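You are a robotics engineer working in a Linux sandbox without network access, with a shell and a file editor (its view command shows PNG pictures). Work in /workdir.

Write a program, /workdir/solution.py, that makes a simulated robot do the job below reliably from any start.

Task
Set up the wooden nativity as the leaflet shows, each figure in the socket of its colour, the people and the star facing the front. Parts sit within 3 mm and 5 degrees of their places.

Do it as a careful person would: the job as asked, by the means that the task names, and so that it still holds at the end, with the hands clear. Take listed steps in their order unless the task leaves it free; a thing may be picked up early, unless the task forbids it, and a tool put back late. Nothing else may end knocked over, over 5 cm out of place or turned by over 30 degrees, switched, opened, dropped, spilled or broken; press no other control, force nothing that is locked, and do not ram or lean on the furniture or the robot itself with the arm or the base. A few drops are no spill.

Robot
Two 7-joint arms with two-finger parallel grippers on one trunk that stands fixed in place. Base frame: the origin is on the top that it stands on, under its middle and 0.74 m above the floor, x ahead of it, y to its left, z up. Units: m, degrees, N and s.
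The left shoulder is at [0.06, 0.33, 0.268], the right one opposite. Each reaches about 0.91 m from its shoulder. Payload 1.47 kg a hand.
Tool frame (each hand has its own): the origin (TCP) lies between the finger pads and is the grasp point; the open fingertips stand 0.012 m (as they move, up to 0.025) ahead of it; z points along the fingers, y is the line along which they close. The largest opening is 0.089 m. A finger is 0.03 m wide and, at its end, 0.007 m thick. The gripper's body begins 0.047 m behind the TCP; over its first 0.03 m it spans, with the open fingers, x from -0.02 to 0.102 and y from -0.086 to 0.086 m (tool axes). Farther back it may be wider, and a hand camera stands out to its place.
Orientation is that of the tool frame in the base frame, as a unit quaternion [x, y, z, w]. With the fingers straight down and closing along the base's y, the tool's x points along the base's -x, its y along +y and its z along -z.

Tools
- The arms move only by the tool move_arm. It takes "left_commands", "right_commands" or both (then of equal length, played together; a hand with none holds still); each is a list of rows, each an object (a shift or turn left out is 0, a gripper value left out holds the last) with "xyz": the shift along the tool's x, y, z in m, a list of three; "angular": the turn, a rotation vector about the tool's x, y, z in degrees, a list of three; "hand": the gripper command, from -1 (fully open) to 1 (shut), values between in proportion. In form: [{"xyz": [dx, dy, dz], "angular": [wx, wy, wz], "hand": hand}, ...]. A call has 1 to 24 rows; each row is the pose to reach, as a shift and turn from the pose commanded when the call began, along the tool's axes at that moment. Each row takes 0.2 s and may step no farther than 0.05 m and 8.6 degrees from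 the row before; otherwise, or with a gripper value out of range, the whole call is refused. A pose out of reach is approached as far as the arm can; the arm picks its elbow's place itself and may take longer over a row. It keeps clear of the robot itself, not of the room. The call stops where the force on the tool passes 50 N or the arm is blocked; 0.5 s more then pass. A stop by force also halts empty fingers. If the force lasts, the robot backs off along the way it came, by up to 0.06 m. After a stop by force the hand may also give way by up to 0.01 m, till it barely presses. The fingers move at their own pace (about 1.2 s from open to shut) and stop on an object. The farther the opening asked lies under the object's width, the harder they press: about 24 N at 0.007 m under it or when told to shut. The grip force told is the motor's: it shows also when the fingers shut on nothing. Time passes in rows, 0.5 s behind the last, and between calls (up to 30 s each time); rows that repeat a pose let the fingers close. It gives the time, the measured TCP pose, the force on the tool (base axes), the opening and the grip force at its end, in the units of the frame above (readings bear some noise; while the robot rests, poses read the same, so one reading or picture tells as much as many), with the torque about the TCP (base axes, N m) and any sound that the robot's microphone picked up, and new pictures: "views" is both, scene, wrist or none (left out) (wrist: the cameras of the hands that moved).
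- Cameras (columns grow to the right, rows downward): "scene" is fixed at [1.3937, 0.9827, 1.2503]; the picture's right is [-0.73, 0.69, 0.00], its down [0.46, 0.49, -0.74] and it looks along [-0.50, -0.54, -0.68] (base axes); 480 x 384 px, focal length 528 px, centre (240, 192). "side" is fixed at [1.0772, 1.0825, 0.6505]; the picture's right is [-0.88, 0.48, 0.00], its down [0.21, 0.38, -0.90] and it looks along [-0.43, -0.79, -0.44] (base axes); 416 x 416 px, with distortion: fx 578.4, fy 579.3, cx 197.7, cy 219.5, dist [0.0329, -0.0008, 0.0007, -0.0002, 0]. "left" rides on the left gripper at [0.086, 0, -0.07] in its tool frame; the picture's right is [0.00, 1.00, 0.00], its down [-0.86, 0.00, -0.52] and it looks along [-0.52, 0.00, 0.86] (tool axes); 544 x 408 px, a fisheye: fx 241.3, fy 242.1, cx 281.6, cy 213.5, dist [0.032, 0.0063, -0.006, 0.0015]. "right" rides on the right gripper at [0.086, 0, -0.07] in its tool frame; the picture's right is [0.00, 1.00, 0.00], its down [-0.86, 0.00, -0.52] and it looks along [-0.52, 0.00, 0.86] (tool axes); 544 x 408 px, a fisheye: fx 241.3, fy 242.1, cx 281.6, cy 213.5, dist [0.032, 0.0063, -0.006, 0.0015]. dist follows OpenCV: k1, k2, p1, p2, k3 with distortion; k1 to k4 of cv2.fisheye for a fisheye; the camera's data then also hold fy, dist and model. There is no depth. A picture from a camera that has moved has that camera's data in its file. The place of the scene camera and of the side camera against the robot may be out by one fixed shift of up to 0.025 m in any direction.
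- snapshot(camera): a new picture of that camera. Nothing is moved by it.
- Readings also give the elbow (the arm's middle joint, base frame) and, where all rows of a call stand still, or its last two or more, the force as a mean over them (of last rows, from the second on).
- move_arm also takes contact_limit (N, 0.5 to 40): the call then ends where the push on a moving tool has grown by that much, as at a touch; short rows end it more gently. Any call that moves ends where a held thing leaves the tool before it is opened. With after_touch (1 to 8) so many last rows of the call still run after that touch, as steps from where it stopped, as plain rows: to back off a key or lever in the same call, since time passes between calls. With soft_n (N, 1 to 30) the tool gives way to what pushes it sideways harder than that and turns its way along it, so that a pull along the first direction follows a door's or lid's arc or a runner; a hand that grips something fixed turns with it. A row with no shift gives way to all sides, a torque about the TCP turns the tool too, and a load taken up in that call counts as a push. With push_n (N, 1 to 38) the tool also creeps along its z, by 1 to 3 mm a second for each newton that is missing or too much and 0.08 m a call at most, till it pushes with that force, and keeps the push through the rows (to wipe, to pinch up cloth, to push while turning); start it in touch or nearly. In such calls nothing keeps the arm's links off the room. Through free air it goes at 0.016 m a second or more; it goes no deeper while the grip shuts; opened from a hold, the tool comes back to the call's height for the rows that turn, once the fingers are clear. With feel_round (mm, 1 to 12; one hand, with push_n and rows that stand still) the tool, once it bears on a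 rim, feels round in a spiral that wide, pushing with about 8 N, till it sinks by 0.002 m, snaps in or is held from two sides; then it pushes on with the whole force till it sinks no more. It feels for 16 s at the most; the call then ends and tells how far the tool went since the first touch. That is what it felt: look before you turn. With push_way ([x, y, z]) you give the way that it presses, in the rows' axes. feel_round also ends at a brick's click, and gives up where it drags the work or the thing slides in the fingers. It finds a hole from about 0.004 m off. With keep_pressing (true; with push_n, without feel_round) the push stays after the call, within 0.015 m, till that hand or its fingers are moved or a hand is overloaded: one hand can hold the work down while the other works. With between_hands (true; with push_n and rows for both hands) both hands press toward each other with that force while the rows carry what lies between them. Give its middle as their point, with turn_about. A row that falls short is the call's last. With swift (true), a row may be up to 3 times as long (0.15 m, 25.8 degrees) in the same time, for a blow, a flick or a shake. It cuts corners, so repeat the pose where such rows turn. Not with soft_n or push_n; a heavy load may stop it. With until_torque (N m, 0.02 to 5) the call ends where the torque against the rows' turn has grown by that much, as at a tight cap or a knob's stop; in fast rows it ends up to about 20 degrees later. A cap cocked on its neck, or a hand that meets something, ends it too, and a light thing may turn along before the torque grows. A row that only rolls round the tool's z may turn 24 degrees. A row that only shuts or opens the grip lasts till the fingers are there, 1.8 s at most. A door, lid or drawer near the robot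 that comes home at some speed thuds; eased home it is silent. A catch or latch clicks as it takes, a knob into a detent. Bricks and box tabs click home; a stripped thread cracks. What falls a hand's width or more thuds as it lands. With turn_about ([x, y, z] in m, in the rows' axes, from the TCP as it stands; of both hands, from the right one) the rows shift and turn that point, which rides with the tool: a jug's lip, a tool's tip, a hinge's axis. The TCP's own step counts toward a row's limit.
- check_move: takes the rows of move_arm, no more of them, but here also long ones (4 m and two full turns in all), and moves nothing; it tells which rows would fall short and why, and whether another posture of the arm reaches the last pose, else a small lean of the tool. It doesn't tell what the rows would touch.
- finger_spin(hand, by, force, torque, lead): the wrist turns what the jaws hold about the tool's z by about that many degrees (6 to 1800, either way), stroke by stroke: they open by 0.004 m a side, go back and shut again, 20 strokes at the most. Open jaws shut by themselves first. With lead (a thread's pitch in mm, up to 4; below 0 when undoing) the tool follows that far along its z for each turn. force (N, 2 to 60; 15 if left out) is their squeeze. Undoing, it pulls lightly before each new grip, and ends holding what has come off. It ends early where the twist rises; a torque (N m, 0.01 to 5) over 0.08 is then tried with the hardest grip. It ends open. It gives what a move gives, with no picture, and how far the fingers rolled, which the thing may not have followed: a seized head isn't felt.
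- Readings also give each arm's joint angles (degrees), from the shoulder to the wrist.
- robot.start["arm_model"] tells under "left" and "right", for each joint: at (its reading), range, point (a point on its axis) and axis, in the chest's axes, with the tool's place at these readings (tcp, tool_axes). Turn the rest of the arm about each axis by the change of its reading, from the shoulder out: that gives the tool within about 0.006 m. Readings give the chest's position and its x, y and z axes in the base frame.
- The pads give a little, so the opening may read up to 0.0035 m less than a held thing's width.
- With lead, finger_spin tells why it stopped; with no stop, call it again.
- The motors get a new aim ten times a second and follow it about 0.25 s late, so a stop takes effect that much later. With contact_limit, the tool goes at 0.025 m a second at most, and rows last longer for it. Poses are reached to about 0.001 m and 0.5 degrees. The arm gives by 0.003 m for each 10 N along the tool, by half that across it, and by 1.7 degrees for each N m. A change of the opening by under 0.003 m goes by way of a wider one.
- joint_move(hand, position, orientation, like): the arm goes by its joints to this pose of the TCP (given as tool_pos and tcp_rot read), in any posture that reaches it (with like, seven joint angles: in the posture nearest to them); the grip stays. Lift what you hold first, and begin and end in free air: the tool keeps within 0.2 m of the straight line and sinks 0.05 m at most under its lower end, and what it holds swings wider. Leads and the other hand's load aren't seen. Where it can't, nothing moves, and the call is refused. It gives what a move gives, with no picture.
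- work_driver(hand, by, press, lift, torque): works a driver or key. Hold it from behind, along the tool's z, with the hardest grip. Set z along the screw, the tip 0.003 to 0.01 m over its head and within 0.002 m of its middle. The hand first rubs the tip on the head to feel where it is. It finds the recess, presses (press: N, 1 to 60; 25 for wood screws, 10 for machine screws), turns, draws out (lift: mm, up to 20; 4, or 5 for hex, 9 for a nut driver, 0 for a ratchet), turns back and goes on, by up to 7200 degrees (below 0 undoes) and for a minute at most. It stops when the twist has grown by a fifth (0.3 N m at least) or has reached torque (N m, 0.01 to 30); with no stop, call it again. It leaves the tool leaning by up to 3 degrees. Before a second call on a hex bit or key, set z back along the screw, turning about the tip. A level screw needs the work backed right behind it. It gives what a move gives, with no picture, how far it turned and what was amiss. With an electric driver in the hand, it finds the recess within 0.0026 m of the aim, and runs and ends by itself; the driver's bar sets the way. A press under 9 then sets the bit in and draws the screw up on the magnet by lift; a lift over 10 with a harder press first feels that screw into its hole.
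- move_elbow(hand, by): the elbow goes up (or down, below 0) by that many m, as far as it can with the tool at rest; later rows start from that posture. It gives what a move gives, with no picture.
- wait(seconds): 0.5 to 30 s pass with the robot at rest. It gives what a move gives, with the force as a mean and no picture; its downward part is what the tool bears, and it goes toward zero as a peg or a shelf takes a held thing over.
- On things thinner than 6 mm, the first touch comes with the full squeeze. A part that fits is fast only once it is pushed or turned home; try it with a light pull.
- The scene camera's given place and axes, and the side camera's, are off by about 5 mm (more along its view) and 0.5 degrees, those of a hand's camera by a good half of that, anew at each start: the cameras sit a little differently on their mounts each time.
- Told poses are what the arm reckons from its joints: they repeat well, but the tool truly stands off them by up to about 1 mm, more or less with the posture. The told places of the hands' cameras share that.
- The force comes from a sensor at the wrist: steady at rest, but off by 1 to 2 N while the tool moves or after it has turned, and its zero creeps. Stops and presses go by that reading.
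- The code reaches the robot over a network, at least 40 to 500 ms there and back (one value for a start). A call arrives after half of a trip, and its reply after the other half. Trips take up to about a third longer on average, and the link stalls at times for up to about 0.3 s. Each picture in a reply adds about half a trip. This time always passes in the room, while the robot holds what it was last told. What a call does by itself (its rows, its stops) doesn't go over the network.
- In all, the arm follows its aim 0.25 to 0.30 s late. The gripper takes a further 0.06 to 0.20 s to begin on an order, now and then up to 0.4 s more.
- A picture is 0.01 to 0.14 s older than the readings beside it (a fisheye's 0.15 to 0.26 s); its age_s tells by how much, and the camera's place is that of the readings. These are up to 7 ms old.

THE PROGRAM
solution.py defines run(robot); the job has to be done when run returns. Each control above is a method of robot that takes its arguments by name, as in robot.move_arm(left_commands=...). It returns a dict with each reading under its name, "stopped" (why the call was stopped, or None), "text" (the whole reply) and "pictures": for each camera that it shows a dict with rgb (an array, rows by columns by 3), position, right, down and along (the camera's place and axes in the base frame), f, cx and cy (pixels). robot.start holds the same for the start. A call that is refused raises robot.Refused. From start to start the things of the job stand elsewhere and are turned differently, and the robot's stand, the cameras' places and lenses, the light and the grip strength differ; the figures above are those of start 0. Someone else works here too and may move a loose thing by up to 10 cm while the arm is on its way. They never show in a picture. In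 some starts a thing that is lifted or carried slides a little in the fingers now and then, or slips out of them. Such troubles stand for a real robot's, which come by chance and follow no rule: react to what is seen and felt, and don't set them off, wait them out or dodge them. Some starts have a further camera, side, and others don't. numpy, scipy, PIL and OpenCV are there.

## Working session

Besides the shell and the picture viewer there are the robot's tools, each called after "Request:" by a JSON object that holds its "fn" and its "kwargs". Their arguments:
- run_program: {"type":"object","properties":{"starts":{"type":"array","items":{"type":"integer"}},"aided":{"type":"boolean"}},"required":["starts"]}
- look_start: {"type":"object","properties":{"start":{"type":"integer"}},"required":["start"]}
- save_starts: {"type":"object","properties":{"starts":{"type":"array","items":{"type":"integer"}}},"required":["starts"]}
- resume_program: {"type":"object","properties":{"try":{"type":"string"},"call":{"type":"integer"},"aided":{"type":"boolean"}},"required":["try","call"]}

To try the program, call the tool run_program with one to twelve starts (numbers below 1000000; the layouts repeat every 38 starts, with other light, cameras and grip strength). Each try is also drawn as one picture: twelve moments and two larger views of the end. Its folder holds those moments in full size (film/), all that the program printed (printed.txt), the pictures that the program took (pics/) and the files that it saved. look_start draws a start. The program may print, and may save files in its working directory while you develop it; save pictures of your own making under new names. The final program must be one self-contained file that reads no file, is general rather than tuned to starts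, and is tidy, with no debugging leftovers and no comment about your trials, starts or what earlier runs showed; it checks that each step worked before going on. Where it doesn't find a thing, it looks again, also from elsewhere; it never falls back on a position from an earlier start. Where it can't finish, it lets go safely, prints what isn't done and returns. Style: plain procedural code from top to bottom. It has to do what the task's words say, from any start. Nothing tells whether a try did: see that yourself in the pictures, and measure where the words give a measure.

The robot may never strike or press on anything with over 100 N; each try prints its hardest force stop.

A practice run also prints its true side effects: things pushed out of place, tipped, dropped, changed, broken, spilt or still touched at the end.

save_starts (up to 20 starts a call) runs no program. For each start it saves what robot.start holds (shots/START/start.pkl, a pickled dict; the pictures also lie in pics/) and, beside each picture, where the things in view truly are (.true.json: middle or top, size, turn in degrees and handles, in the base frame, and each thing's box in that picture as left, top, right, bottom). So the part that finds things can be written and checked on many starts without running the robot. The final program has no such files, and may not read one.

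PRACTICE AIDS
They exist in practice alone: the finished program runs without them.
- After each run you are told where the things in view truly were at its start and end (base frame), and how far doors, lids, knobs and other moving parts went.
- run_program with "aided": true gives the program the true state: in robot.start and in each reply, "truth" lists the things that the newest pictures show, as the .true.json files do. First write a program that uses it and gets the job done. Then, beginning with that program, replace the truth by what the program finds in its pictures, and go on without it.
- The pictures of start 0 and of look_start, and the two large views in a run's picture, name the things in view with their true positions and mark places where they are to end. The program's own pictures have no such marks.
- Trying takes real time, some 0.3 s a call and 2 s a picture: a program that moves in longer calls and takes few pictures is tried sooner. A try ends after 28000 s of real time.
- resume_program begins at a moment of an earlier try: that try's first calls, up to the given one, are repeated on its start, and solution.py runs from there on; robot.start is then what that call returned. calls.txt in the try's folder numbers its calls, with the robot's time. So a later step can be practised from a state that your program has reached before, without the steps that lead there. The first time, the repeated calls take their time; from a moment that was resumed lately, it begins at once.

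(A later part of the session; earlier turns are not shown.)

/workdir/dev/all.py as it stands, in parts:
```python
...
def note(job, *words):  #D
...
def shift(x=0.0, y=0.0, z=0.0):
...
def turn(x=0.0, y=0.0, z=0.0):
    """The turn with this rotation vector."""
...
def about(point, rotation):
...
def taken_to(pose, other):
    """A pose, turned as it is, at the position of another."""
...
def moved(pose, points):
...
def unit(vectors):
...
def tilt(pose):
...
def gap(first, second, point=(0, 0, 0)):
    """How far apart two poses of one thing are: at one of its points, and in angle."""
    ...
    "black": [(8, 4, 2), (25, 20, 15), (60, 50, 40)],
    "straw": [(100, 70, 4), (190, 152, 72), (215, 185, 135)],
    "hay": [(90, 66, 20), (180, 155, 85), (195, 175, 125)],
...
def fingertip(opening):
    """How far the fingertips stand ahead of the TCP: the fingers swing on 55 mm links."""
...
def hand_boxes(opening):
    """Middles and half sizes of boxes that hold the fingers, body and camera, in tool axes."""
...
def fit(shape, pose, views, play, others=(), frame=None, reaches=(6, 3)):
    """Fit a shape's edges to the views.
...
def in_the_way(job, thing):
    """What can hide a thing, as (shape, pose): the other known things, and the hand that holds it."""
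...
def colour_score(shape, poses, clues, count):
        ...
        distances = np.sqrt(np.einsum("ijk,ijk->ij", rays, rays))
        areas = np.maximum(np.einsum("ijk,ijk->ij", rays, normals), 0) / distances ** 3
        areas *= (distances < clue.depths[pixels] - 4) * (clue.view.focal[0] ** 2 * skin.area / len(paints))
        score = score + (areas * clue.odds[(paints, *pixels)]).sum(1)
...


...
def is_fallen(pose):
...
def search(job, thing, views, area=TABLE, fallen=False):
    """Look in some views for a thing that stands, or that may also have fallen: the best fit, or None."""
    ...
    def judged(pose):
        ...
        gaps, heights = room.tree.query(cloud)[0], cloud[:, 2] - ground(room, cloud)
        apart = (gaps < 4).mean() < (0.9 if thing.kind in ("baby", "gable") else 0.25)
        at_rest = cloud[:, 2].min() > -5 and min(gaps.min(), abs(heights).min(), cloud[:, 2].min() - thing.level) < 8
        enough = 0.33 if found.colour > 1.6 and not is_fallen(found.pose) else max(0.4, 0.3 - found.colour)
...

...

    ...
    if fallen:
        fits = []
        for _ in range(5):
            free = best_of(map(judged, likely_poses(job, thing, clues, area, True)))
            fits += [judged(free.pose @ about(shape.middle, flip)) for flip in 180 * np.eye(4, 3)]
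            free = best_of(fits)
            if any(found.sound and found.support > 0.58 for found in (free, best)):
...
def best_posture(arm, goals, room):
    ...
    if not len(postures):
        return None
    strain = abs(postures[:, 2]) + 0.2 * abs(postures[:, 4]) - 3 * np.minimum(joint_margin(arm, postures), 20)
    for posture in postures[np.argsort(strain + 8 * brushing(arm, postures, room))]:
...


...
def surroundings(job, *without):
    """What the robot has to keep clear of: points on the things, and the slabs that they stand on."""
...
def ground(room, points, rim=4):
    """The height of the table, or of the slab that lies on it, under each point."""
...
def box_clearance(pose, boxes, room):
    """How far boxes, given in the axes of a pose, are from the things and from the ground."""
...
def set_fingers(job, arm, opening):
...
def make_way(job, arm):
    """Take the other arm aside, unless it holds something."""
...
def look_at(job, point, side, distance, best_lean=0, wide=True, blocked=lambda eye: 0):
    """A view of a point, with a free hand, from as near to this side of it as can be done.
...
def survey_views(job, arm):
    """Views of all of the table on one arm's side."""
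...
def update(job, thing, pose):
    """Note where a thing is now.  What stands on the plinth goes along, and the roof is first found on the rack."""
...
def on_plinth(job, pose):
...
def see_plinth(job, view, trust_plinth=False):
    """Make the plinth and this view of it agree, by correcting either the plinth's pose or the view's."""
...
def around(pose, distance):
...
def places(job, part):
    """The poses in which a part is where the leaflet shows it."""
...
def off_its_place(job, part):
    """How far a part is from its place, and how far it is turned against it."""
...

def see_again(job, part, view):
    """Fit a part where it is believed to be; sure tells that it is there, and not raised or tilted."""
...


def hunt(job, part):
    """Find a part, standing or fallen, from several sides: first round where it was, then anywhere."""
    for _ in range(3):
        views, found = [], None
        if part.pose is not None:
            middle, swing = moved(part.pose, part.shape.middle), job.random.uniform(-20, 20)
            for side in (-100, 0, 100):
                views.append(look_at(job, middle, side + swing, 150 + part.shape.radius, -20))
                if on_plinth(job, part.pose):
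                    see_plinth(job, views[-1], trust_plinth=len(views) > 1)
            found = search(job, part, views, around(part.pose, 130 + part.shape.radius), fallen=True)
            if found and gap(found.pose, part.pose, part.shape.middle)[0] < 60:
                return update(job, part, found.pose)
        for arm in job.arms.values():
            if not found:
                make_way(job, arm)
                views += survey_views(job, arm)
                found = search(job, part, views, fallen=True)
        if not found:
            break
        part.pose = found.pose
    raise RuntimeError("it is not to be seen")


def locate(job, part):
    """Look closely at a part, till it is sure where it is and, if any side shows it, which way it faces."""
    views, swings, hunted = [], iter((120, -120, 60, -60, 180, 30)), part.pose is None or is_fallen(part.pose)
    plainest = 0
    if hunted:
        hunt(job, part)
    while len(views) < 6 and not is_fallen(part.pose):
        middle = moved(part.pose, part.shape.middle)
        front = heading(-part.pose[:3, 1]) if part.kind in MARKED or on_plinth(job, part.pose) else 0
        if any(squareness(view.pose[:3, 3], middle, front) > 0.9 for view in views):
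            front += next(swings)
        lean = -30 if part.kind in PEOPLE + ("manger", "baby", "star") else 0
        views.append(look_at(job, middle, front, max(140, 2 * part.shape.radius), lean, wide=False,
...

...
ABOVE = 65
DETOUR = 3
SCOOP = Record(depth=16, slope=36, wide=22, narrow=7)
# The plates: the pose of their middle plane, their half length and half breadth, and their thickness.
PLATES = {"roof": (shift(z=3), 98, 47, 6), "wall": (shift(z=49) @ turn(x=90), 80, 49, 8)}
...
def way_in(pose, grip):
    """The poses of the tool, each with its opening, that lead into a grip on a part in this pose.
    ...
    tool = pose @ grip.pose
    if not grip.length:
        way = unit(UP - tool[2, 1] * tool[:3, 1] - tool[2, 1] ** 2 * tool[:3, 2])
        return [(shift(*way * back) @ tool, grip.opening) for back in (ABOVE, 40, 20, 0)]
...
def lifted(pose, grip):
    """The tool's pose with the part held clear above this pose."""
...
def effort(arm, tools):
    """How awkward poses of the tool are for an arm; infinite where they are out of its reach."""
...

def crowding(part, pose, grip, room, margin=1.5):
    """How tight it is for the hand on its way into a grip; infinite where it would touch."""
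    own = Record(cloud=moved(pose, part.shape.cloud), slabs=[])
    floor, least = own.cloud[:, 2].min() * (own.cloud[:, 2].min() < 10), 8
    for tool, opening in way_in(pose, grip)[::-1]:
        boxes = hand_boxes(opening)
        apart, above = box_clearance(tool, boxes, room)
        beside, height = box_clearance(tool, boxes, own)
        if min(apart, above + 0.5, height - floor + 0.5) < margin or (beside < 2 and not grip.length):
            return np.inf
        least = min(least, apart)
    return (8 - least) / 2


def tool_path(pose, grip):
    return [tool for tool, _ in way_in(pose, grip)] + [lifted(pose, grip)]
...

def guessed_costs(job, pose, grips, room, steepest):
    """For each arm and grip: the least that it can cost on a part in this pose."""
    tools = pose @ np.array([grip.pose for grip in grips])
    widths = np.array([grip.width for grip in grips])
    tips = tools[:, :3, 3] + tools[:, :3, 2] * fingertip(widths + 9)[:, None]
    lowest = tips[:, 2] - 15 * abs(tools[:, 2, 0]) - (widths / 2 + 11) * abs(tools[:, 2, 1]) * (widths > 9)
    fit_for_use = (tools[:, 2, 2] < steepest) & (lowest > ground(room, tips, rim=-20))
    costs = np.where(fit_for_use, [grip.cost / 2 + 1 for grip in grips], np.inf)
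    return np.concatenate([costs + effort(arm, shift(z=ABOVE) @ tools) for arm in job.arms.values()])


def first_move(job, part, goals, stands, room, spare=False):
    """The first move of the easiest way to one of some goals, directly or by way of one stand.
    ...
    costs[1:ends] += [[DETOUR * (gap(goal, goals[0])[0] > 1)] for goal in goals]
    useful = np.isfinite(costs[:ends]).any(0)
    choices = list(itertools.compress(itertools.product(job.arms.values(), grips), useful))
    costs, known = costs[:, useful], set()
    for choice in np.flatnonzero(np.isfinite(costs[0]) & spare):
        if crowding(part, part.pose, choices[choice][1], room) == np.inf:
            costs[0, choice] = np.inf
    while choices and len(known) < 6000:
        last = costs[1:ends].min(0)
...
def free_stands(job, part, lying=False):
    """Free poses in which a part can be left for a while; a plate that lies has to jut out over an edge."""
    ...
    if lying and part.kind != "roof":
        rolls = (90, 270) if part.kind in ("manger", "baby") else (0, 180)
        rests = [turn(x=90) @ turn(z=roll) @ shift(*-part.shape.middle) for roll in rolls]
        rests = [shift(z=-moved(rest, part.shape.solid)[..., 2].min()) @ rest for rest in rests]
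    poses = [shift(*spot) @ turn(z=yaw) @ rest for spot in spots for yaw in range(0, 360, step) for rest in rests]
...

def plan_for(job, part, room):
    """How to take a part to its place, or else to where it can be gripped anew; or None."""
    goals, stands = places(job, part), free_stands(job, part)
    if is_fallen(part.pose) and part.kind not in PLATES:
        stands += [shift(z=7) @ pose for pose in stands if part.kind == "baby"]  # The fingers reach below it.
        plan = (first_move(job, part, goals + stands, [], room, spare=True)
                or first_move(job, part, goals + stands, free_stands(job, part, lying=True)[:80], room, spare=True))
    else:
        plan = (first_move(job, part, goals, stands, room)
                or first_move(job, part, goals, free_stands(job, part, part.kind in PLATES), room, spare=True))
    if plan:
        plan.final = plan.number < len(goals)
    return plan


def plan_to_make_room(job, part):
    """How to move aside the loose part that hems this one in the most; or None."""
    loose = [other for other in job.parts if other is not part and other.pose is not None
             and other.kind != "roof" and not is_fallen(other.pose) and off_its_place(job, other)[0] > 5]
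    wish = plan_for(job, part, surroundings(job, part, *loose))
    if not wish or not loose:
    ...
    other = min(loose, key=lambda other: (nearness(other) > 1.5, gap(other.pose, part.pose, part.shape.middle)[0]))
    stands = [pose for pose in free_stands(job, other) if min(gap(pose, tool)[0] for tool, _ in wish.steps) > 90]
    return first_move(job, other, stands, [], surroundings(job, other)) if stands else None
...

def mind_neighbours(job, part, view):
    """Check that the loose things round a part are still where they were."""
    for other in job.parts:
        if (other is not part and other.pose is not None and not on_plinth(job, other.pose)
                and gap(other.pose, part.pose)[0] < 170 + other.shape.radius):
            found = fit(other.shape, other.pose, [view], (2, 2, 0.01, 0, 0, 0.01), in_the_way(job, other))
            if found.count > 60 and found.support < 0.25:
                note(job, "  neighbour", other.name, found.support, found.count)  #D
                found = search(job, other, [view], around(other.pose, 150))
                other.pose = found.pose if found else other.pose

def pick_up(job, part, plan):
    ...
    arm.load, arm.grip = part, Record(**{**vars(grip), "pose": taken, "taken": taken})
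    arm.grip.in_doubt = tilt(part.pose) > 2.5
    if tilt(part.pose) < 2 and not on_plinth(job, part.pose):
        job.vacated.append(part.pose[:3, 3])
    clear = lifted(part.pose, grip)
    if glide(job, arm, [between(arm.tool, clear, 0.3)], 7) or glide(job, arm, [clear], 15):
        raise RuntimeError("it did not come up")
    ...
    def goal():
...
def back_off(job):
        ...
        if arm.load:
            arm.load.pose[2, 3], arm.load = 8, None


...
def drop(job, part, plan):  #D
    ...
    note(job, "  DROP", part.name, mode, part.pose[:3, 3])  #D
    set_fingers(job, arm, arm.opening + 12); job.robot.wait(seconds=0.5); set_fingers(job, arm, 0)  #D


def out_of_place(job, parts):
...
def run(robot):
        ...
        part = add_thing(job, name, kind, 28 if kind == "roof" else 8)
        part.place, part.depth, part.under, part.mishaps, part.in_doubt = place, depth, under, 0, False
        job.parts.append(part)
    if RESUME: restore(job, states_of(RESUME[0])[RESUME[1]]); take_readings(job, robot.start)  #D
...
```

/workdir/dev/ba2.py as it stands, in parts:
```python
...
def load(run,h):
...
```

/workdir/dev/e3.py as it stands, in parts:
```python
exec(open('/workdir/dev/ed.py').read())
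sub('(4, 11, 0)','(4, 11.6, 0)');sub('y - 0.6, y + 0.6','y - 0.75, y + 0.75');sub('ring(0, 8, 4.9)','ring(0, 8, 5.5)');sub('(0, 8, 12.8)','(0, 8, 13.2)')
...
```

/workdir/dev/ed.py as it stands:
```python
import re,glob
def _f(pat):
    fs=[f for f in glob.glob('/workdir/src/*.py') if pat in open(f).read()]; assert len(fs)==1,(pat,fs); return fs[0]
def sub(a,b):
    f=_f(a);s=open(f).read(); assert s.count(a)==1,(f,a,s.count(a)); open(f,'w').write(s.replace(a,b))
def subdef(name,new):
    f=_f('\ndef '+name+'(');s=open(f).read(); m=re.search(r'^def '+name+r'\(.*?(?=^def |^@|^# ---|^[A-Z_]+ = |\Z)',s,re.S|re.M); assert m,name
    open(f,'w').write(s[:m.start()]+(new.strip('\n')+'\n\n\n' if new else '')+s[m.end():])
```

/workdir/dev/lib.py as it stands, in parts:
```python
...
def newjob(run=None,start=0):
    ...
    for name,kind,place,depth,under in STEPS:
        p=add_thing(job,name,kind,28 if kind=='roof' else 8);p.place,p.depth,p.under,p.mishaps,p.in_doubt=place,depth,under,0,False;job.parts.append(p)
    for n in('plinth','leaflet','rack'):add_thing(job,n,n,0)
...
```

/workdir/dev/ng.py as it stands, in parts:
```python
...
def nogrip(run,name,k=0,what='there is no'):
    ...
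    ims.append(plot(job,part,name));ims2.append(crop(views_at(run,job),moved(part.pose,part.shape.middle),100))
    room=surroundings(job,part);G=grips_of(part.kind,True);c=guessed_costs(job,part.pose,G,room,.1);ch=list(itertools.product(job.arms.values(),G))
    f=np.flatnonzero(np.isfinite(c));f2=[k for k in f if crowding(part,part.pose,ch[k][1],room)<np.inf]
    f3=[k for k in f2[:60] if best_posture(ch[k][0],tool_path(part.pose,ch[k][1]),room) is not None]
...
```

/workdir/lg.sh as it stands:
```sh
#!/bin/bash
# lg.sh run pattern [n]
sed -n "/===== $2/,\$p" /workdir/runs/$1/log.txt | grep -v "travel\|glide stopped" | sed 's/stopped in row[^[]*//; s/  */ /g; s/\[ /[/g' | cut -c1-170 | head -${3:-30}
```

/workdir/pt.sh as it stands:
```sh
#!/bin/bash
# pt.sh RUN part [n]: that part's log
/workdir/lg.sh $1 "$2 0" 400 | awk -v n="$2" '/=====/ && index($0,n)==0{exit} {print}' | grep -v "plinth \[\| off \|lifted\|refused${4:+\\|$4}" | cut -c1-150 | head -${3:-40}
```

View /workdir/pics/a.png

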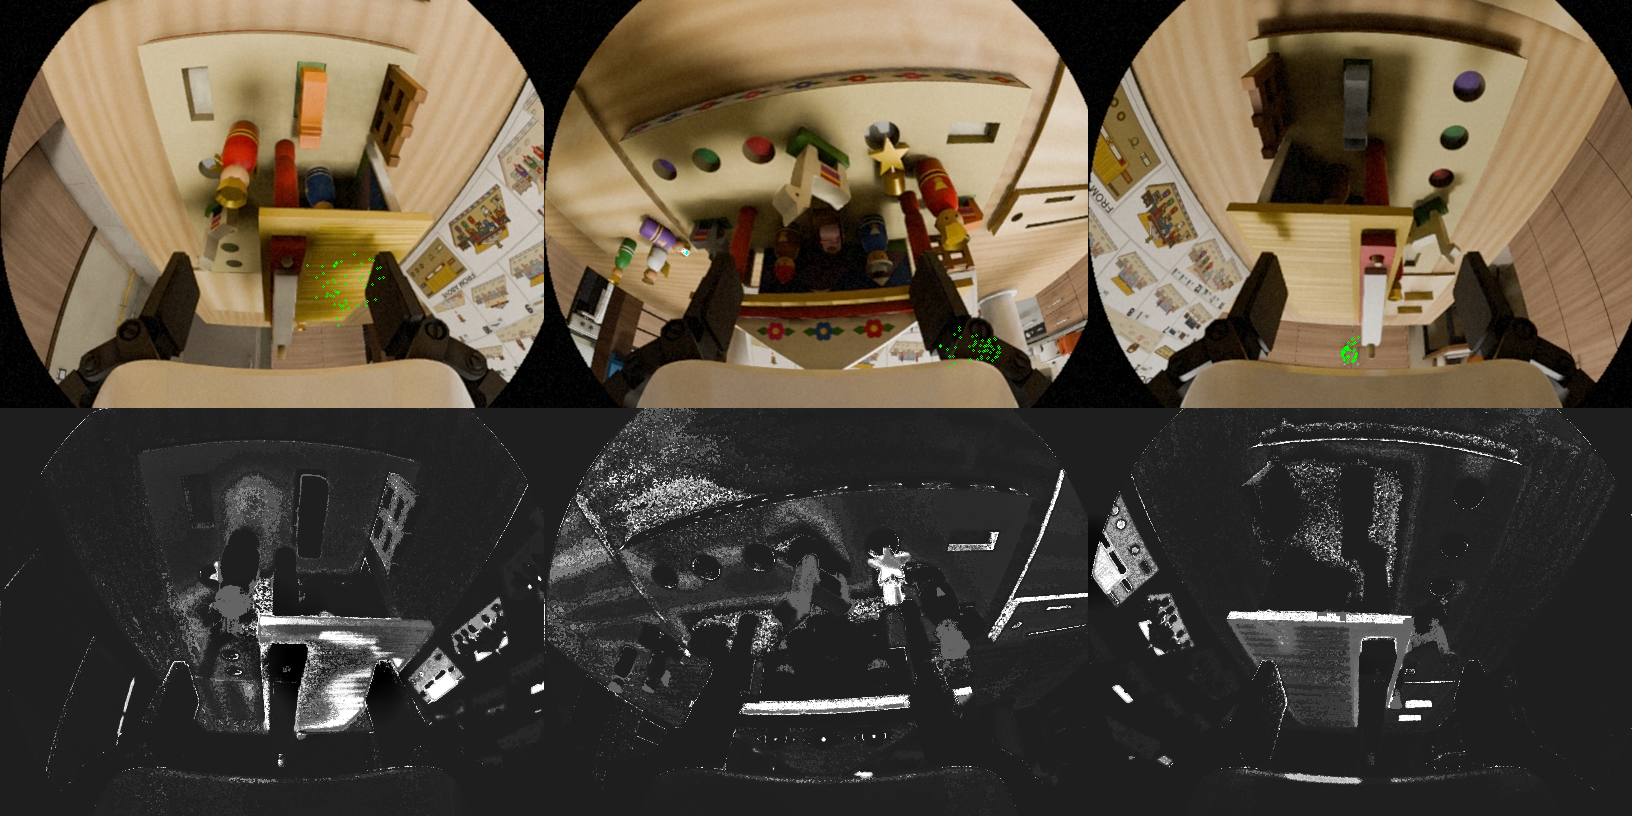

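```bash
cd /workdir && python3 - <<'E'
exec(open('/workdir/dev/ed.py').read())
sub('''"straw": [(100, 70, 4),''','''"straw": [(124, 89, 4),''')
sub('''rays, normals), 0) / distances ** 3
''','''rays, normals), 0) / distances / np.maximum(distances, 150) ** 2
''')
sub('''        apart = (gaps < 4).mean() < (0.9 if thing.kind in ("baby", "gable") else 0.25)
''','''        is_unique = thing.kind not in ("post", "fence") and found.support > 0.58
        apart = is_unique or (gaps < 4).mean() < (0.9 if thing.kind in ("baby", "gable") else 0.25)
''')
subdef('hunt','''def hunt(job, part):
    """Find a part, standing or fallen, from several sides: first round where it was, then anywhere."""
    for _ in range(3):
        views, found = [], None
        if part.pose is not None:
            middle, swing = moved(part.pose, part.shape.middle), job.random.uniform(-15, 15) * min(part.mishaps + 1, 4)
            for side in (-100, 0, 100):
                views.append(look_at(job, middle, side + swing, 140 + abs(swing) + part.shape.radius, -20))
                if on_plinth(job, part.pose):
                    see_plinth(job, views[-1], trust_plinth=len(views) > 1)
            found = search(job, part, views, around(part.pose, 130 + part.shape.radius), fallen=True)
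            if found and gap(found.pose, part.pose, part.shape.middle)[0] < 60:
                update(job, part, found.pose)
                for other in missing_neighbours(job, part, views):
                    found = search(job, other, views, around(other.pose, 150), fallen=True)
                    other.pose = found and found.pose
                return None
        for arm in job.arms.values():
            if not found:
                make_way(job, arm)
                views += survey_views(job, arm)
                found = search(job, part, views, fallen=True)
        if not found:
            break
        part.pose = found.pose
    raise RuntimeError(f"the {part.name} is not to be seen")


def missing_neighbours(job, part, views):
    """The loose parts round this one that some views show to be no longer where they were."""
    near = [other for other in job.parts if other is not part and is_loose(job, other)
            and gap(other.pose, part.pose)[0] < 170 + other.shape.radius]
    fits = [fit(other.shape, other.pose, views, (2, 2, 0, 0, 0, 0), in_the_way(job, other)) for other in near]
    note(job, "  neighbours", *[f"{p.name[:8]} {f.support:.2f}/{f.count:.0f}" for p, f in zip(near, fits) if f.support < 0.35 and f.count > 30])  #D
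    return [other for other, found in zip(near, fits) if found.count > 60 and found.support < 0.25]
''')
sub('''                return None
        for arm''','''                return
        for arm''')
sub('''def see_again(''','''def is_loose(job, part):
    return part.pose is not None and off_its_place(job, part)[0] > 5


def see_again(''')
subdef('mind_neighbours','''def mind_neighbours(job, part, view):
    """Check that the loose things round a part are still where they were."""
    for other in missing_neighbours(job, part, [view]):
        found = search(job, other, [view], around(other.pose, 150))
        if found:
            other.pose = found.pose
        elif part.mishaps % 2 == 0:
            hunt(job, other)
            raise RuntimeError(f"the {other.name} next to it had to be looked for")
''')
sub('''    loose = [other for other in job.parts if other is not part and other.pose is not None
             and other.kind != "roof" and not is_fallen(other.pose) and off_its_place(job, other)[0] > 5]
''','''    loose = [other for other in job.parts if other is not part and is_loose(job, other)
             and other.kind != "roof" and not is_fallen(other.pose)]
''')
E
grep -c "neighbour" runs/02[5-8]*/log.txt | tr '\n' ' '; grep -h -A1 "neighbour" runs/02[5-8]*/log.txt | sed 's/  */ /g' | cut -c1-120 | grep -v "^--"; timeout 480 python3 dev/ht.py 1
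```

```text
runs/025_start167/log.txt:0 runs/025_start170/log.txt:0 runs/025_start171/log.txt:0 runs/025_start174/log.txt:0 runs/025_start175/log.txt:0 runs/025_start201/log.txt:0 runs/026_start174/log.txt:0 runs/027_start176/log.txt:0 runs/027_start177/log.txt:0 runs/027_start178/log.txt:0 runs/027_start179/log.txt:0 runs/027_start208/log.txt:0 runs/027_start212/log.txt:0 runs/028_start180/log.txt:1 runs/028_start183/log.txt:0 runs/028_start184/log.txt:0 runs/028_start185/log.txt:1 runs/028_start186/log.txt:0 runs/028_start187/log.txt:0 runs/028_start188/log.txt:0 runs/028_start189/log.txt:0  724.7 neighbour green king 0.22 106.5
 724.7 search green king [444. 274.56 8. ] 105.5 0.0 sup 0.6 148.85 col 1.35 plain 10.2
 697.2 neighbour gable 0.25 327.1
 697.2 search gable [ 450.63 -247.61 8. ] -78.65 0.0 sup 0.65 61.75 col 0.12 plain 2.24
0 manger ok(0,0,0.68) 2s | 1 mother ok(0,0,0.71) 3s | 2 mother ok(0,0,0.74) 3s | 3 mother ok(0,0,0.72) 3s | 4 father ok(0,0,0.75) 3s | 5 ox ok(0,0,0.66) 2s | 6 left fence ok(0,0,0.72) 2s | 7 right post ok(1,1,0.59) 2s | 8 red king ok(0,0,0.76) 3s | 9 red king ok(0,0,0.79) 3s | 10 red king ok(0,0,0.79) 3s | 11 red king ok(0,0,0.78) 3s | 12 green king ok(0,0,0.71) 3s | 13 green king ok(0,0,0.71) 3s | 14 green king ok(0,0,0.69) 3s | 15 purple king ok(0,0,0.73) 3s | 16 purple king ok(0,0,0.73) 3s | 17 mother ok(0,0,0.72) 3s | 18 mother ok(0,0,0.75) 3s | 19 father ok(0,0,0.72) 3s | 20 father ok(0,0,0.73) 3s | 21 left post ok(0,0,0.76) 2s | 22 angel ok(1,0,0.65) 2s | 23 angel ok(0,0,0.70) 2s | 24 angel ok(1,0,0.69) 2s | 25 red king ok(0,0,0.76) 3s | 26 red king ok(0,0,0.75) 3s | 27 red king ok(0,0,0.75) 3s | 28 purple king ok(0,0,0.75) 3s | 29 purple king ok(0,0,0.77) 3s | 30 manger ok(0,0,0.69) 2s | 31 manger ok(0,0,0.66) 2s | 32 manger ok(0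,0,0.60) 2s | 33 baby ok(0,2,0.67) 2s | 34 baby ok(0,2,0.66) 2s | 35 baby ok(0,2,0.67) 2s | 36 baby ok(0,2,0.58) 7s | 37 baby ok(0,9,0.64) 2s | 38 father ok(0,0,0.66) 3s | 39 ox ok(1,1,0.65) 2s | 40 left fence ok(0,0,0.69) 3s | 41 right fence FALSE(6,178,0.48) 8s | 42 right fence ok(0,0,0.61) 2s | 43 right post ok(0,0,0.63) 2s | 44 angel ok(1,0,0.58) 2s | 45 red king ok(0,0,0.71) 3s | 46 red king ok(0,0,0.73) 3s | 47 green king ok(0,0,0.74) 3s | 48 green king ok(0,0,0.71) 3s | 49 purple king ok(0,0,0.67) 3s | 50 baby FALSE(2,89,0.60) 4s | 51 mother ok(0,0,0.68) 3s | 52 father ok(0,0,0.71) 3s | 53 donkey ok(0,0,0.68) 2s | 54 donkey ok(0,0,0.63) 2s | 55 donkey ok(0,0,0.63) 2s | 56 donkey ok(0,0,0.62) 3s | 57 llama ok(0,0,0.73) 2s | 58 angel ok(1,2,0.58) 7s | 59 angel ok(0,0,0.66) 2s | 60 red king ok(0,0,0.78) 3s | 61 green king ok(0,0,0.75) 3s | 62 star ok(4,0,0.60) 3s | 63 llama ok(1,0,0.74) 2s | 64 ox FALSE(13,0,0.67) 2s | 65 llama ok(1,0,0.73) 3s | 66 mother ok(3,0,0.65) 4s | 67 llama ok(1,0,0.68) 2s | 
```

```bash
cd /workdir && python3 - <<'E'
exec(open('/workdir/dev/ed.py').read())
sub('''            fits += [judged(free.pose @ about(shape.middle, flip)) for flip in 180 * np.eye(4, 3)]
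''','''            fits += [judged(free.pose @ about(shape.middle, flip)) for flip in (*180 * np.eye(4, 3), roll, -roll)]
''')
sub('''        fits = []
        for _ in range(5):''','''        fits, roll = [], 90 * np.eye(3)[np.argmax(shape.high - shape.middle)]
        for _ in range(5):''')
sub('''    if not grip.length:
        way = unit(''','''    if not grip.length and tool[2, 2] > SIDEWAYS:
        return [(shift(z=up) @ tool @ shift(z=-back), grip.opening) for up, back in ((35, 40), (0, 40), (0, 20), (0, 0))]
    if not grip.length:
        way = unit(''')
sub('''DETOUR = 3
''','''DETOUR = 3
SIDEWAYS = -0.75  # A hand that leans more than this comes in along its fingers, not from above.
''')
subdef('crowding','''def crowding(part, pose, grip, room, margin=1.5):
    """How tight it is for the hand on its way into a grip; infinite where it would touch."""
    own, steps = Record(cloud=moved(pose, part.shape.cloud), slabs=[]), way_in(pose, grip)
    floor, least = own.cloud[:, 2].min() * (own.cloud[:, 2].min() < 10), 8
    for tool, opening in steps[::-1]:
        boxes = hand_boxes(opening)
        apart, above = box_clearance(tool, boxes, room)
        beside, height = box_clearance(tool, boxes, own)
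        if min(apart, above + 0.5, height - floor + 0.5) < margin or (beside < 2 and not grip.length):
            return np.inf
        least = min(least, apart)
    if not grip.length and not is_fallen(pose) and steps[-1][0][2, 2] > SIDEWAYS:
        least = min(least, *[box_clearance(shift(z=up) @ steps[-1][0], hand_boxes(grip.width), room)[0] for up in (30, 60)])
    return (8 - least) / 2 if least > margin else np.inf
''')
subdef('guessed_costs','''def guessed_costs(job, pose, grips, room, steepest):
    """For each arm and grip: the least that it can cost on a part in this pose."""
    tools = pose @ np.array([grip.pose for grip in grips])
    openings = np.array([grip.opening for grip in grips])
    tips = tools[:, :3, 3] + tools[:, :3, 2] * fingertip(openings)[:, None]
    lowest = tips[:, 2] - 15 * abs(tools[:, 2, 0]) - (openings / 2 + 6.5) * abs(tools[:, 2, 1]) * (openings > 18)
    body = tools[:, 2] @ np.transpose([(-59, 0, -77, 1), (108, 0, -61, 1), (-65, 0, -270, 1), (65, 0, -270, 1)])
    fit_for_use = (tools[:, 2, 2] < steepest) & (lowest > ground(room, tips, rim=-20))
    fit_for_use &= (body.min(1) > 0) | [grip.length > 0 for grip in grips]
    costs = np.where(fit_for_use, [grip.cost / 2 + 1 for grip in grips], np.inf)
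    return np.concatenate([costs + effort(arm, shift(z=ABOVE) @ tools) for arm in job.arms.values()])
''')
sub('''    useful = np.isfinite(costs[:ends]).any(0)
    choices = list(itertools.compress(itertools.product(job.arms.values(), grips), useful))
    costs, known = costs[:, useful], set()
    for choice in np.flatnonzero(np.isfinite(costs[0]) & spare):
        if crowding(part, part.pose, choices[choice][1], room) == np.inf:
            costs[0, choice] = np.inf
''','''    for rows, pose in ((np.s_[:1], part.pose), (np.s_[1:ends], shift(z=1000) @ goals[0])) * spare:
        for number in np.unique(np.flatnonzero(np.isfinite(costs[rows]).any(0)) % len(grips)):
            if crowding(part, pose, grips[number], room) == np.inf:
                costs[rows, number::len(grips)] = np.inf
    useful = np.isfinite(costs[:ends]).any(0)
    choices = list(itertools.compress(itertools.product(job.arms.values(), grips), useful))
    costs, known = costs[:, useful], set()
''')
sub('''        rests = [turn(x=90) @ turn(z=roll) @ shift(*-part.shape.middle) for roll in rolls]
''','''        rests = [turn(x=90) @ turn(z=roll) for roll in rolls]
        if min(abs(rest[2, :3] - part.pose[2, :3]).max() for rest in rests) > 0.2 and part.kind not in PLATES:
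            rests.append(taken_to(part.pose, np.eye(4)))
        rests = [rest @ shift(*-part.shape.middle) for rest in rests]
''')
sub('''    stands = [pose for pose in free_stands(job, other) if min(''','''    stands = [pose for pose in free_stands(job, other)[::-1] if min(''')
E
cat > dev/ng2.py <<'E'
__name__='x';exec(open('/workdir/dev/ng.py').read())
for a in sys.argv[1:]:
    run,name,*w=a.split(':');job,part=nogrip(run,name,0,*w);part.mishaps=1;t=time.time()
    p=plan_for(job,part,surroundings(job,part))
    print(a,p and (p.arm.hand,p.final,round(tilt(p.goal)),p.goal[:3,3],p.grip.pose[:3,3],p.grip.pose[:3,2],job.info[:2]),round(time.time()-t),flush=True)
E
(timeout 500 python3 dev/ng2.py "031_start304:green king" 031_start311:angel > dev/o1.txt & timeout 500 python3 dev/ng2.py "031_start311:red king" 031_start325:angel > dev/o2.txt; wait); cat dev/o1.txt dev/o2.txt
```

```text
031_start304:green king ('left', np.False_, 93, array([668.42, 402.21,  21.84]), array([-19.91,   0.  ,  20.  ]), array([ 1., -0., -0.]), (4454, np.float32(27.70695))) 46
031_start311:angel None 20
031_start311:red king None 34
031_start325:angel None 19
```

```bash
cd /workdir && python3 - <<'E'
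exec(open('/workdir/dev/ed.py').read())
sub('''        rolls = (90, 270) if part.kind in ("manger", "baby") else (0, 180)
''','''        rolls = {"manger": (90, 270), "baby": (90, 270), "angel": range(0, 360, 30)}.get(part.kind, (0, 180))
''')
subdef('plan_for','''def plan_for(job, part, room):
    """How to take a part to its place, or else to where it can be gripped anew; or None.

    A fallen part may have to be let go a little above its stand, where the fingers reach below it.
    """
    goals, stands = places(job, part), free_stands(job, part)
    if is_fallen(part.pose) and part.kind not in PLATES:
        stands += [shift(z=7) @ pose for pose in stands if part.kind == "baby"]
        beds = [shift(z=up) @ pose for pose in free_stands(job, part, lying=True) for up in (0, 7)]
        plan = (first_move(job, part, goals + stands, [], room, spare=True)
                or first_move(job, part, goals + stands, list(job.random.permutation(beds)[:140]), room, spare=True))
    else:
        plan = (first_move(job, part, goals, stands, room)
                or first_move(job, part, goals, free_stands(job, part, part.kind in PLATES), room, spare=True))
    if plan:
        plan.final = plan.number < len(goals)
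    return plan
''')
sub('''    clear = lifted(part.pose, grip)
''','''    clear = tools[0] if is_fallen(part.pose) and not grip.length else lifted(part.pose, grip)
''')
E
(timeout 500 python3 dev/ng2.py "031_start304:green king" 031_start311:angel > dev/o1.txt & timeout 500 python3 dev/ng2.py "031_start311:red king" 031_start325:angel > dev/o2.txt; wait); cat dev/o1.txt dev/o2.txt
```

```text
031_start304:green king ('left', np.False_, 93, array([446.21, 336.47,  28.84]), array([-19.23,  -0.  ,  22.85]), array([0.97, 0.  , 0.26]), (151, np.float32(21.953728))) 28
031_start311:angel ('left', np.False_, 90, array([631.33, 398.35,  27.  ]), array([17.24,  9.95,  7.  ]), array([-0.87, -0.5 , -0.  ]), (98, np.float32(21.776028))) 14
031_start311:red king None 65
031_start325:angel ('left', np.False_, 90, array([638.28, 358.03,  34.  ]), array([13.6 , 13.6 ,  1.85]), array([-0.68, -0.68,  0.26]), (46, np.float32(21.810192))) 16
```

```bash
cd /workdir && python3 - <<'E'
exec(open('/workdir/dev/ed.py').read())
sub('''    views, swings, hunted = [], iter((120, -120, 60, -60, 180, 30)), part.pose is None or is_fallen(part.pose)
    plainest = 0
''','''    views, swings, plainest = [], iter((120, -120, 60, -60, 180, 30)), 0
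    hunted = part.pose is None or is_fallen(part.pose) or part.has_dropped
''')
sub('''                update(job, part, found.pose)
                for other in missing''','''                update(job, part, found.pose)
                part.has_dropped = False
                for other in missing''')
sub('''    arm.grip.in_doubt = tilt(part.pose) > 2.5
''','''    arm.grip.in_doubt, part.has_dropped = tilt(part.pose) > 2.5, is_fallen(part.pose) and not plan.final
''')
sub('''            arm.load.pose[2, 3], arm.load = 8, None
''','''            arm.load.pose[2, 3], arm.load.has_dropped, arm.load = 8, True, None
''')
sub('''        part.place, part.depth, part.under, part.mishaps, part.in_doubt = place, depth, under, 0, False
''','''        part.place, part.depth, part.under = place, depth, under
        part.mishaps, part.in_doubt, part.has_dropped = 0, False, False
''')
sub('''job.robot.wait(seconds=0.5); set_fingers(job, arm, 0)  #D
''','''job.robot.wait(seconds=0.5); set_fingers(job, arm, 0)  #D
    raise RuntimeError("dropped")  #D
''')
E
sed -i 's/p.place,p.depth,p.under,p.mishaps,p.in_doubt=place,depth,under,0,False/p.place,p.depth,p.under,p.mishaps,p.in_doubt,p.has_dropped=place,depth,under,0,False,False/' dev/lib.py
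./pt.sh 031_start318 manger 12 free; ./pt.sh 028_start183 manger 12 free;  ./pt.sh 031_start304 manger 30 "free\|held"; ./pt.sh 031_start318 baby 50 "free"
```

```text
 84.9 ===== manger 0
 127.3 search manger [684.81 302.48 12.1 ] 100.79 90.4 sup 0.69 484.3 col 2.03 plain inf
 127.3 plan left VIA90 38 [-22.06 0. 22. ] [1. -0. -0.] [0. 0. 1.] 523 14.702872 [0. 0. 0. 0.]
 138.2 see manger [0.07 0.05 -0.14] [-0.98 0.12 -0.61] sup 0.63 187 plain inf rival 0.43
 144.0 shut 0.0 0.42 -0.47 [0.2 0.1 0.1]
 145.6 TROUBLE manger the fingers did not get hold of it
 145.6 ===== manger 1
 159.6 search manger [687.66 357.79 14.62] 84.93 91.93 sup 0.36 487.3 col 1.87 plain inf
 177.4 search manger [690.07 358.44 11.96] -75.18 90.53 sup 0.65 772.25 col 1.98 plain inf
 194.5 search manger [690.07 358.55 11.87] -84.19 90.45 sup 0.66 442.35 col 1.92 plain inf
 194.5 plan left VIA90 38 [22.06 -0. 22. ] [-1. 0. -0.] [-0. -0. 1.] 533 14.856083 [0. 0. 0. 0.]
 204.4 see manger [-0.06 -0.2 -0.1 ] [-0.73 0.08 0.14] sup 0.7 188 plain inf rival 0.44
 111.4 ===== manger 0
 111.4 plan left final 24 [-0. 0. 40.91] [0. -0. -1.] [0. 1. 0.] 2 2.3581772 [0. 0.]
 149.6 see manger [-0.19 -0.66 -0. ] [0. -0. 0.35] sup 0.68 186 plain inf rival 0.73
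 156.9 shut 0.0 -0.56 -0.29 [-0.5 -0.4 -0.2]
 158.7 TROUBLE manger the fingers did not get hold of it
 158.7 ===== manger 1
 166.4 see manger [-0.55 1.82 -0. ] [-0. 0. -1.16] sup 0.07 155 plain inf rival 0.1
 189.1 search manger [328.22 306.93 0. ] -131.37 0.0 sup 0.7 375.9 col 2.28 plain inf
 206.4 search manger [328.3 307.06 0. ] 48.48 0.0 sup 0.6 604.4 col 2.49 plain inf
 213.8 see manger [-0.17 -0.53 -0. ] [0. 0. -0.38] sup 0.67 214 plain inf rival 0.45
 213.8 plan left final 24 [0. -0. 40.91] [-0. 0. -1.] [-0. -1. 0.] 2 2.7776291 [0. 0.]
 221.6 see manger [-0.02 0.4 -0. ] [0. -0. 0.48] sup 0.7 184 plain inf rival 0.73
 90.1 ===== manger 0
 90.1 plan left final 24 [0. 8. 40.91] [-0. 0. -1.] [-0. -1. 0.] 10 4.8479013 [0. 0.]
 127.6 see manger [-0.05 0.14 -0. ] [-0. -0. 0.01] sup 0.68 194 plain inf rival 0.7
 133.5 shut 23.9 0.57 -0.49 [0.1 -0.3 0.2]
 139.5 DROP manger 0.51 [594.71 101.74 74.9 ]
 146.0 TROUBLE manger it has slipped out
 146.0 ===== manger 1
 151.3 see manger [0.02 0.26 -0.85] [-1.01 1.35 -0.67] sup 0.35 110 plain inf rival 0.41
 165.9 search manger [633.69 183.34 8. ] -18.15 0.0 sup 0.44 162.65 col 1.99 plain inf
 180.7 search manger [628.01 177.1 35.12] 165.27 170.19 sup 0.41 394.2 col 2.1 plain inf
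 180.7 plan left VIA90 38 [18.49 -0. -13.49] [-0.87 0. 0.5 ] [-0.5 -0. -0.87] 86 26.872921 [0. 0. 0. 0.]
 194.4 see manger [2.14 -1.68 0.01] [-0.17 5.7 9.57] sup 0.47 87 plain inf rival 0.48
 200.8 shut 29.5 0.0 0.65 [0.6 -0.3 2.8]
 202.1 TROUBLE manger the fingers did not get hold of it
 202.1 ===== manger 2
 218.9 search manger [600.13 298.33 132.31] -48.18 79.06 sup 0.19 70.05 col -1.27 plain inf
 238.7 search manger [631.99 191.47 18.75] -6.9 90.18 sup 0.69 680.3 col 2.1 plain inf
 257.5 search manger [632.09 191.4 19.13] -7.93 90.51 sup 0.68 421.3 col 2.27 plain inf
 257.5 plan right VIA0 24 [-0. 28.38 36.11] [0. -0.5 -0.87] [0. 0.87 -0.5 ] 185 14.959102 [0. 0.]
 270.1 see manger [-1.37 0.15 -0.22] [-0.64 0.72 1.41] sup 0.6 85 plain inf rival 0.63
 276.9 shut 23.9 -0.11 0.87 [0.5 0. 0.7]
 303.2 insert 0 [-0.55 -0.29 0.16] [0.01 0.2 -0.22] [-0.1 0.2 0.5]
 306.6 ===== manger 3
 312.1 see manger [0.58 -0.35 -0. ] [0. 0. -0.51] sup 0.69 177 plain inf rival 0.52
 312.1 plan left final 24 [-0. 0. 40.91] [0. -0. -1.] [0. 1. 0.] 2 2.7547753 [0. 0.]
 323.7 see manger [-0.25 0.56 -0. ] [0. -0. -0.45] sup 0.66 190 plain inf rival 0.66
 329.5 shut 23.9 -0.86 0.51 [0. 0. 0.2]
 343.9 insert 0 [0.12 -0.12 0.05] [0.12 0.06 -0.06] [-0.1 -0.1 0.6]
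 347.2 ===== manger 4
 351.5 see manger [0.1 -0.29 -0.18] [0.36 0.19 0.06] sup 0.63 138 plain inf rival 0.57
 314.3 ===== baby 0
 316.3 plan left final 16 [0. -0. 32.79] [-0. 0. -1.] [-0. -1. 0.] 12 5.9475865 [0.23 2.7 ]
 322.1 see baby [-0.52 -0.26 -0. ] [0. -0. 0.1] sup 0.55 115 plain inf rival 0.56
 327.5 shut 16.0 0.13 0.09 [-0.3 -0.3 0.9]
 333.4 DROP baby 0.46 [606.87 287.34 113.97]
 340.7 held [0.02 -0.09 0. -0. 0. 0. ] 0.4 23 | slid [1.91 0.29 -23.96] [0. -36.42 -0. ] 0.48 1
 340.7 TROUBLE baby it has slipped out
 340.7 ===== baby 1
 349.4 see baby [0. 0. 0.] [0. 0. 0.] sup 0.0 0 plain inf rival 0.18
 362.6 search baby [502.9 143.2 131.61] 71.76 144.94 sup 0.25 22.0 col 0.26 plain inf
 383.9 search baby [600.89 290.96 21.33] 61.66 173.63 sup 0.6 107.0 col 1.46 plain inf
 401.6 search baby [601.68 290.79 22.64] 60.46 177.19 sup 0.67 162.0 col 1.15 plain inf
 401.6 plan left VIA0:donkey 14 [1. -0. 46.97] [0. 0. -1.] [-1. 0. 0.] 2 2.9598937 [0.67 0. ]
 417.6 see donkey [-0.13 0.51 0. ] [-0. -0. -0.75] sup 0.65 132 plain inf rival 0.6
 423.4 shut 14.0 0.23 0.87 [0.1 -0.2 0.3]
 430.4 held [0.45 -0.28 0.08 0. -0. 0. ] 0.73 86 | slid [0.21 -0.29 0.55] [0. -0.08 0. ] 0.75 1
 435.9 held [0.1 -0.11 0.05 0. 0.02 0. ] 0.73 86 | slid [-0.18 -0.11 0.46] [0. -0.03 0. ] 0.75 1
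 438.2 insert 0 [-0.1 -0.17 -0.22] [0.31 -0.32 -0.16] [0.1 0. 0. ]
 441.4 ===== baby 2
 455.2 search baby [600.93 290.68 22.7 ] -119.1 177.33 sup 0.66 156.0 col 0.96 plain inf
 455.2 plan left VIA90 31.2 [-21.47 -0. -11. ] [0.5 0. 0.87] [-0.87 0. 0.5 ] 2712 27.096592 [0. 0.77 0. 0. ]
 471.9 see baby [0.78 -0.43 -0.02] [-1.58 0.6 1.89] sup 0.68 68 plain inf rival 0.61
 476.8 TROUBLE baby the fingers met something
 476.8 ===== baby 3
 493.9 search baby [601.52 290.54 22.49] 60.19 178.34 sup 0.68 181.0 col 1.32 plain inf
 493.9 plan left VIA0:ox 14 [-1. -0. 46.97] [0. 0. -1.] [-1. 0. 0.] 4 6.962391 [1.96 0. ]
 526.4 see ox [-0.55 -0.18 -0. ] [-0. -0. 0.4] sup 0.69 142 plain inf rival 0.74
 532.2 shut 14.0 0.18 0.87 [-0.2 -0.1 -0.1]
 537.5 held [0.08 -0.23 0.03 0. 0.03 0. ] 0.61 118 | slid [0.09 -0.23 0.45] [0. 1.39 0. ] 0.6 1
 542.2 held [-0.25 -0.45 -0.01 -0. 0.07 0.01] 0.62 112 | slid [-0.02 -0.42 0.2 ] [-0. 1.63 0.01] 0.65 1
 544.6 insert 0 [-0.42 -0.15 1.1 ] [0.01 -0.09 -0.15] [-0.6 0.3 1.8]
 547.8 ===== baby 4
 559.3 search baby [601.96 291.71 22.77] -117.99 171.73 sup 0.57 190.7 col 1.45 plain inf
 559.3 plan left VIA90 31.2 [20.72 -0. -9.7 ] [-0.5 -0. 0.87] [0.87 -0. 0.5 ] 441 27.58189 [0. 0.72 0. 0. ]
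 573.1 see baby [1.29 -0.19 -0.1 ] [-1.04 3.38 1.56] sup 0.61 66 plain inf rival 0.51
 578.7 shut 30.5 -0.42 -0.67 [1.3 -0.4 2.6]
 585.9 held [-0.3 -0.07 -0.13 0. -0.03 -0. ] 0.39 57 | slid [0.03 -0.17 0.66] [0. -14.57 0. ] 0.64 1
 596.0 held [-0.89 -0.39 -0.13 0. -0.07 0. ] 0.4 130 | slid [0.69 -1.05 0.88] [0.99 -22.49 -0.22] 0.61 2
 596.0 TROUBLE baby it has turned too far in the fingers
 596.0 ===== baby 5
 623.1 search baby [542.26 102.41 29.3 ] 48.46 100.36 sup 0.64 230.1 col 1.61 plain inf
 623.1 plan left VIA0 31.2 [-24.98 0. 19.97] [0.71 0. -0.71] [-0.71 0. -0.71] 86 15.182606 [0. 0.]
 633.1 see baby [-0.08 0.32 0.64] [2.44 -3.53 0.81] sup 0.66 53 plain inf rival 0.7
 639.5 shut 30.0 -0.97 0.33 [0. 0. -0.1]
 648.5 held [-0.04 0.05 0.09 -0. 0.01 0. ] 0.42 63 | slid [-0.15 -0.11 -1.19] [0. -29.54 0. ] 0.56 1
 648.5 held [-0.04 0.05 0.09 -0. 0.01 0. ] 0.42 63 | slid [-0.15 -0.11 -1.19] [0. -29.54 0. ] 0.56 1
 653.6 held [0.01 -0.17 0.03 -0. 0.01 0. ] 0.28 65 | slid [-0.62 -0.27 -1.13] [-0. -24.73 0. ] 0.56 1
 653.6 held [0.01 -0.17 0.03 -0. 0.01 0. ] 0.28 65 | slid [-0.62 -0.27 -1.13] [-0. -24.73 0. ] 0.56 1
 660.6 insert 0 [0.91 0.78 -0.76] [0.08 -0. 0. ] [0. 0.4 0.1]
 663.8 ===== baby 6
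```

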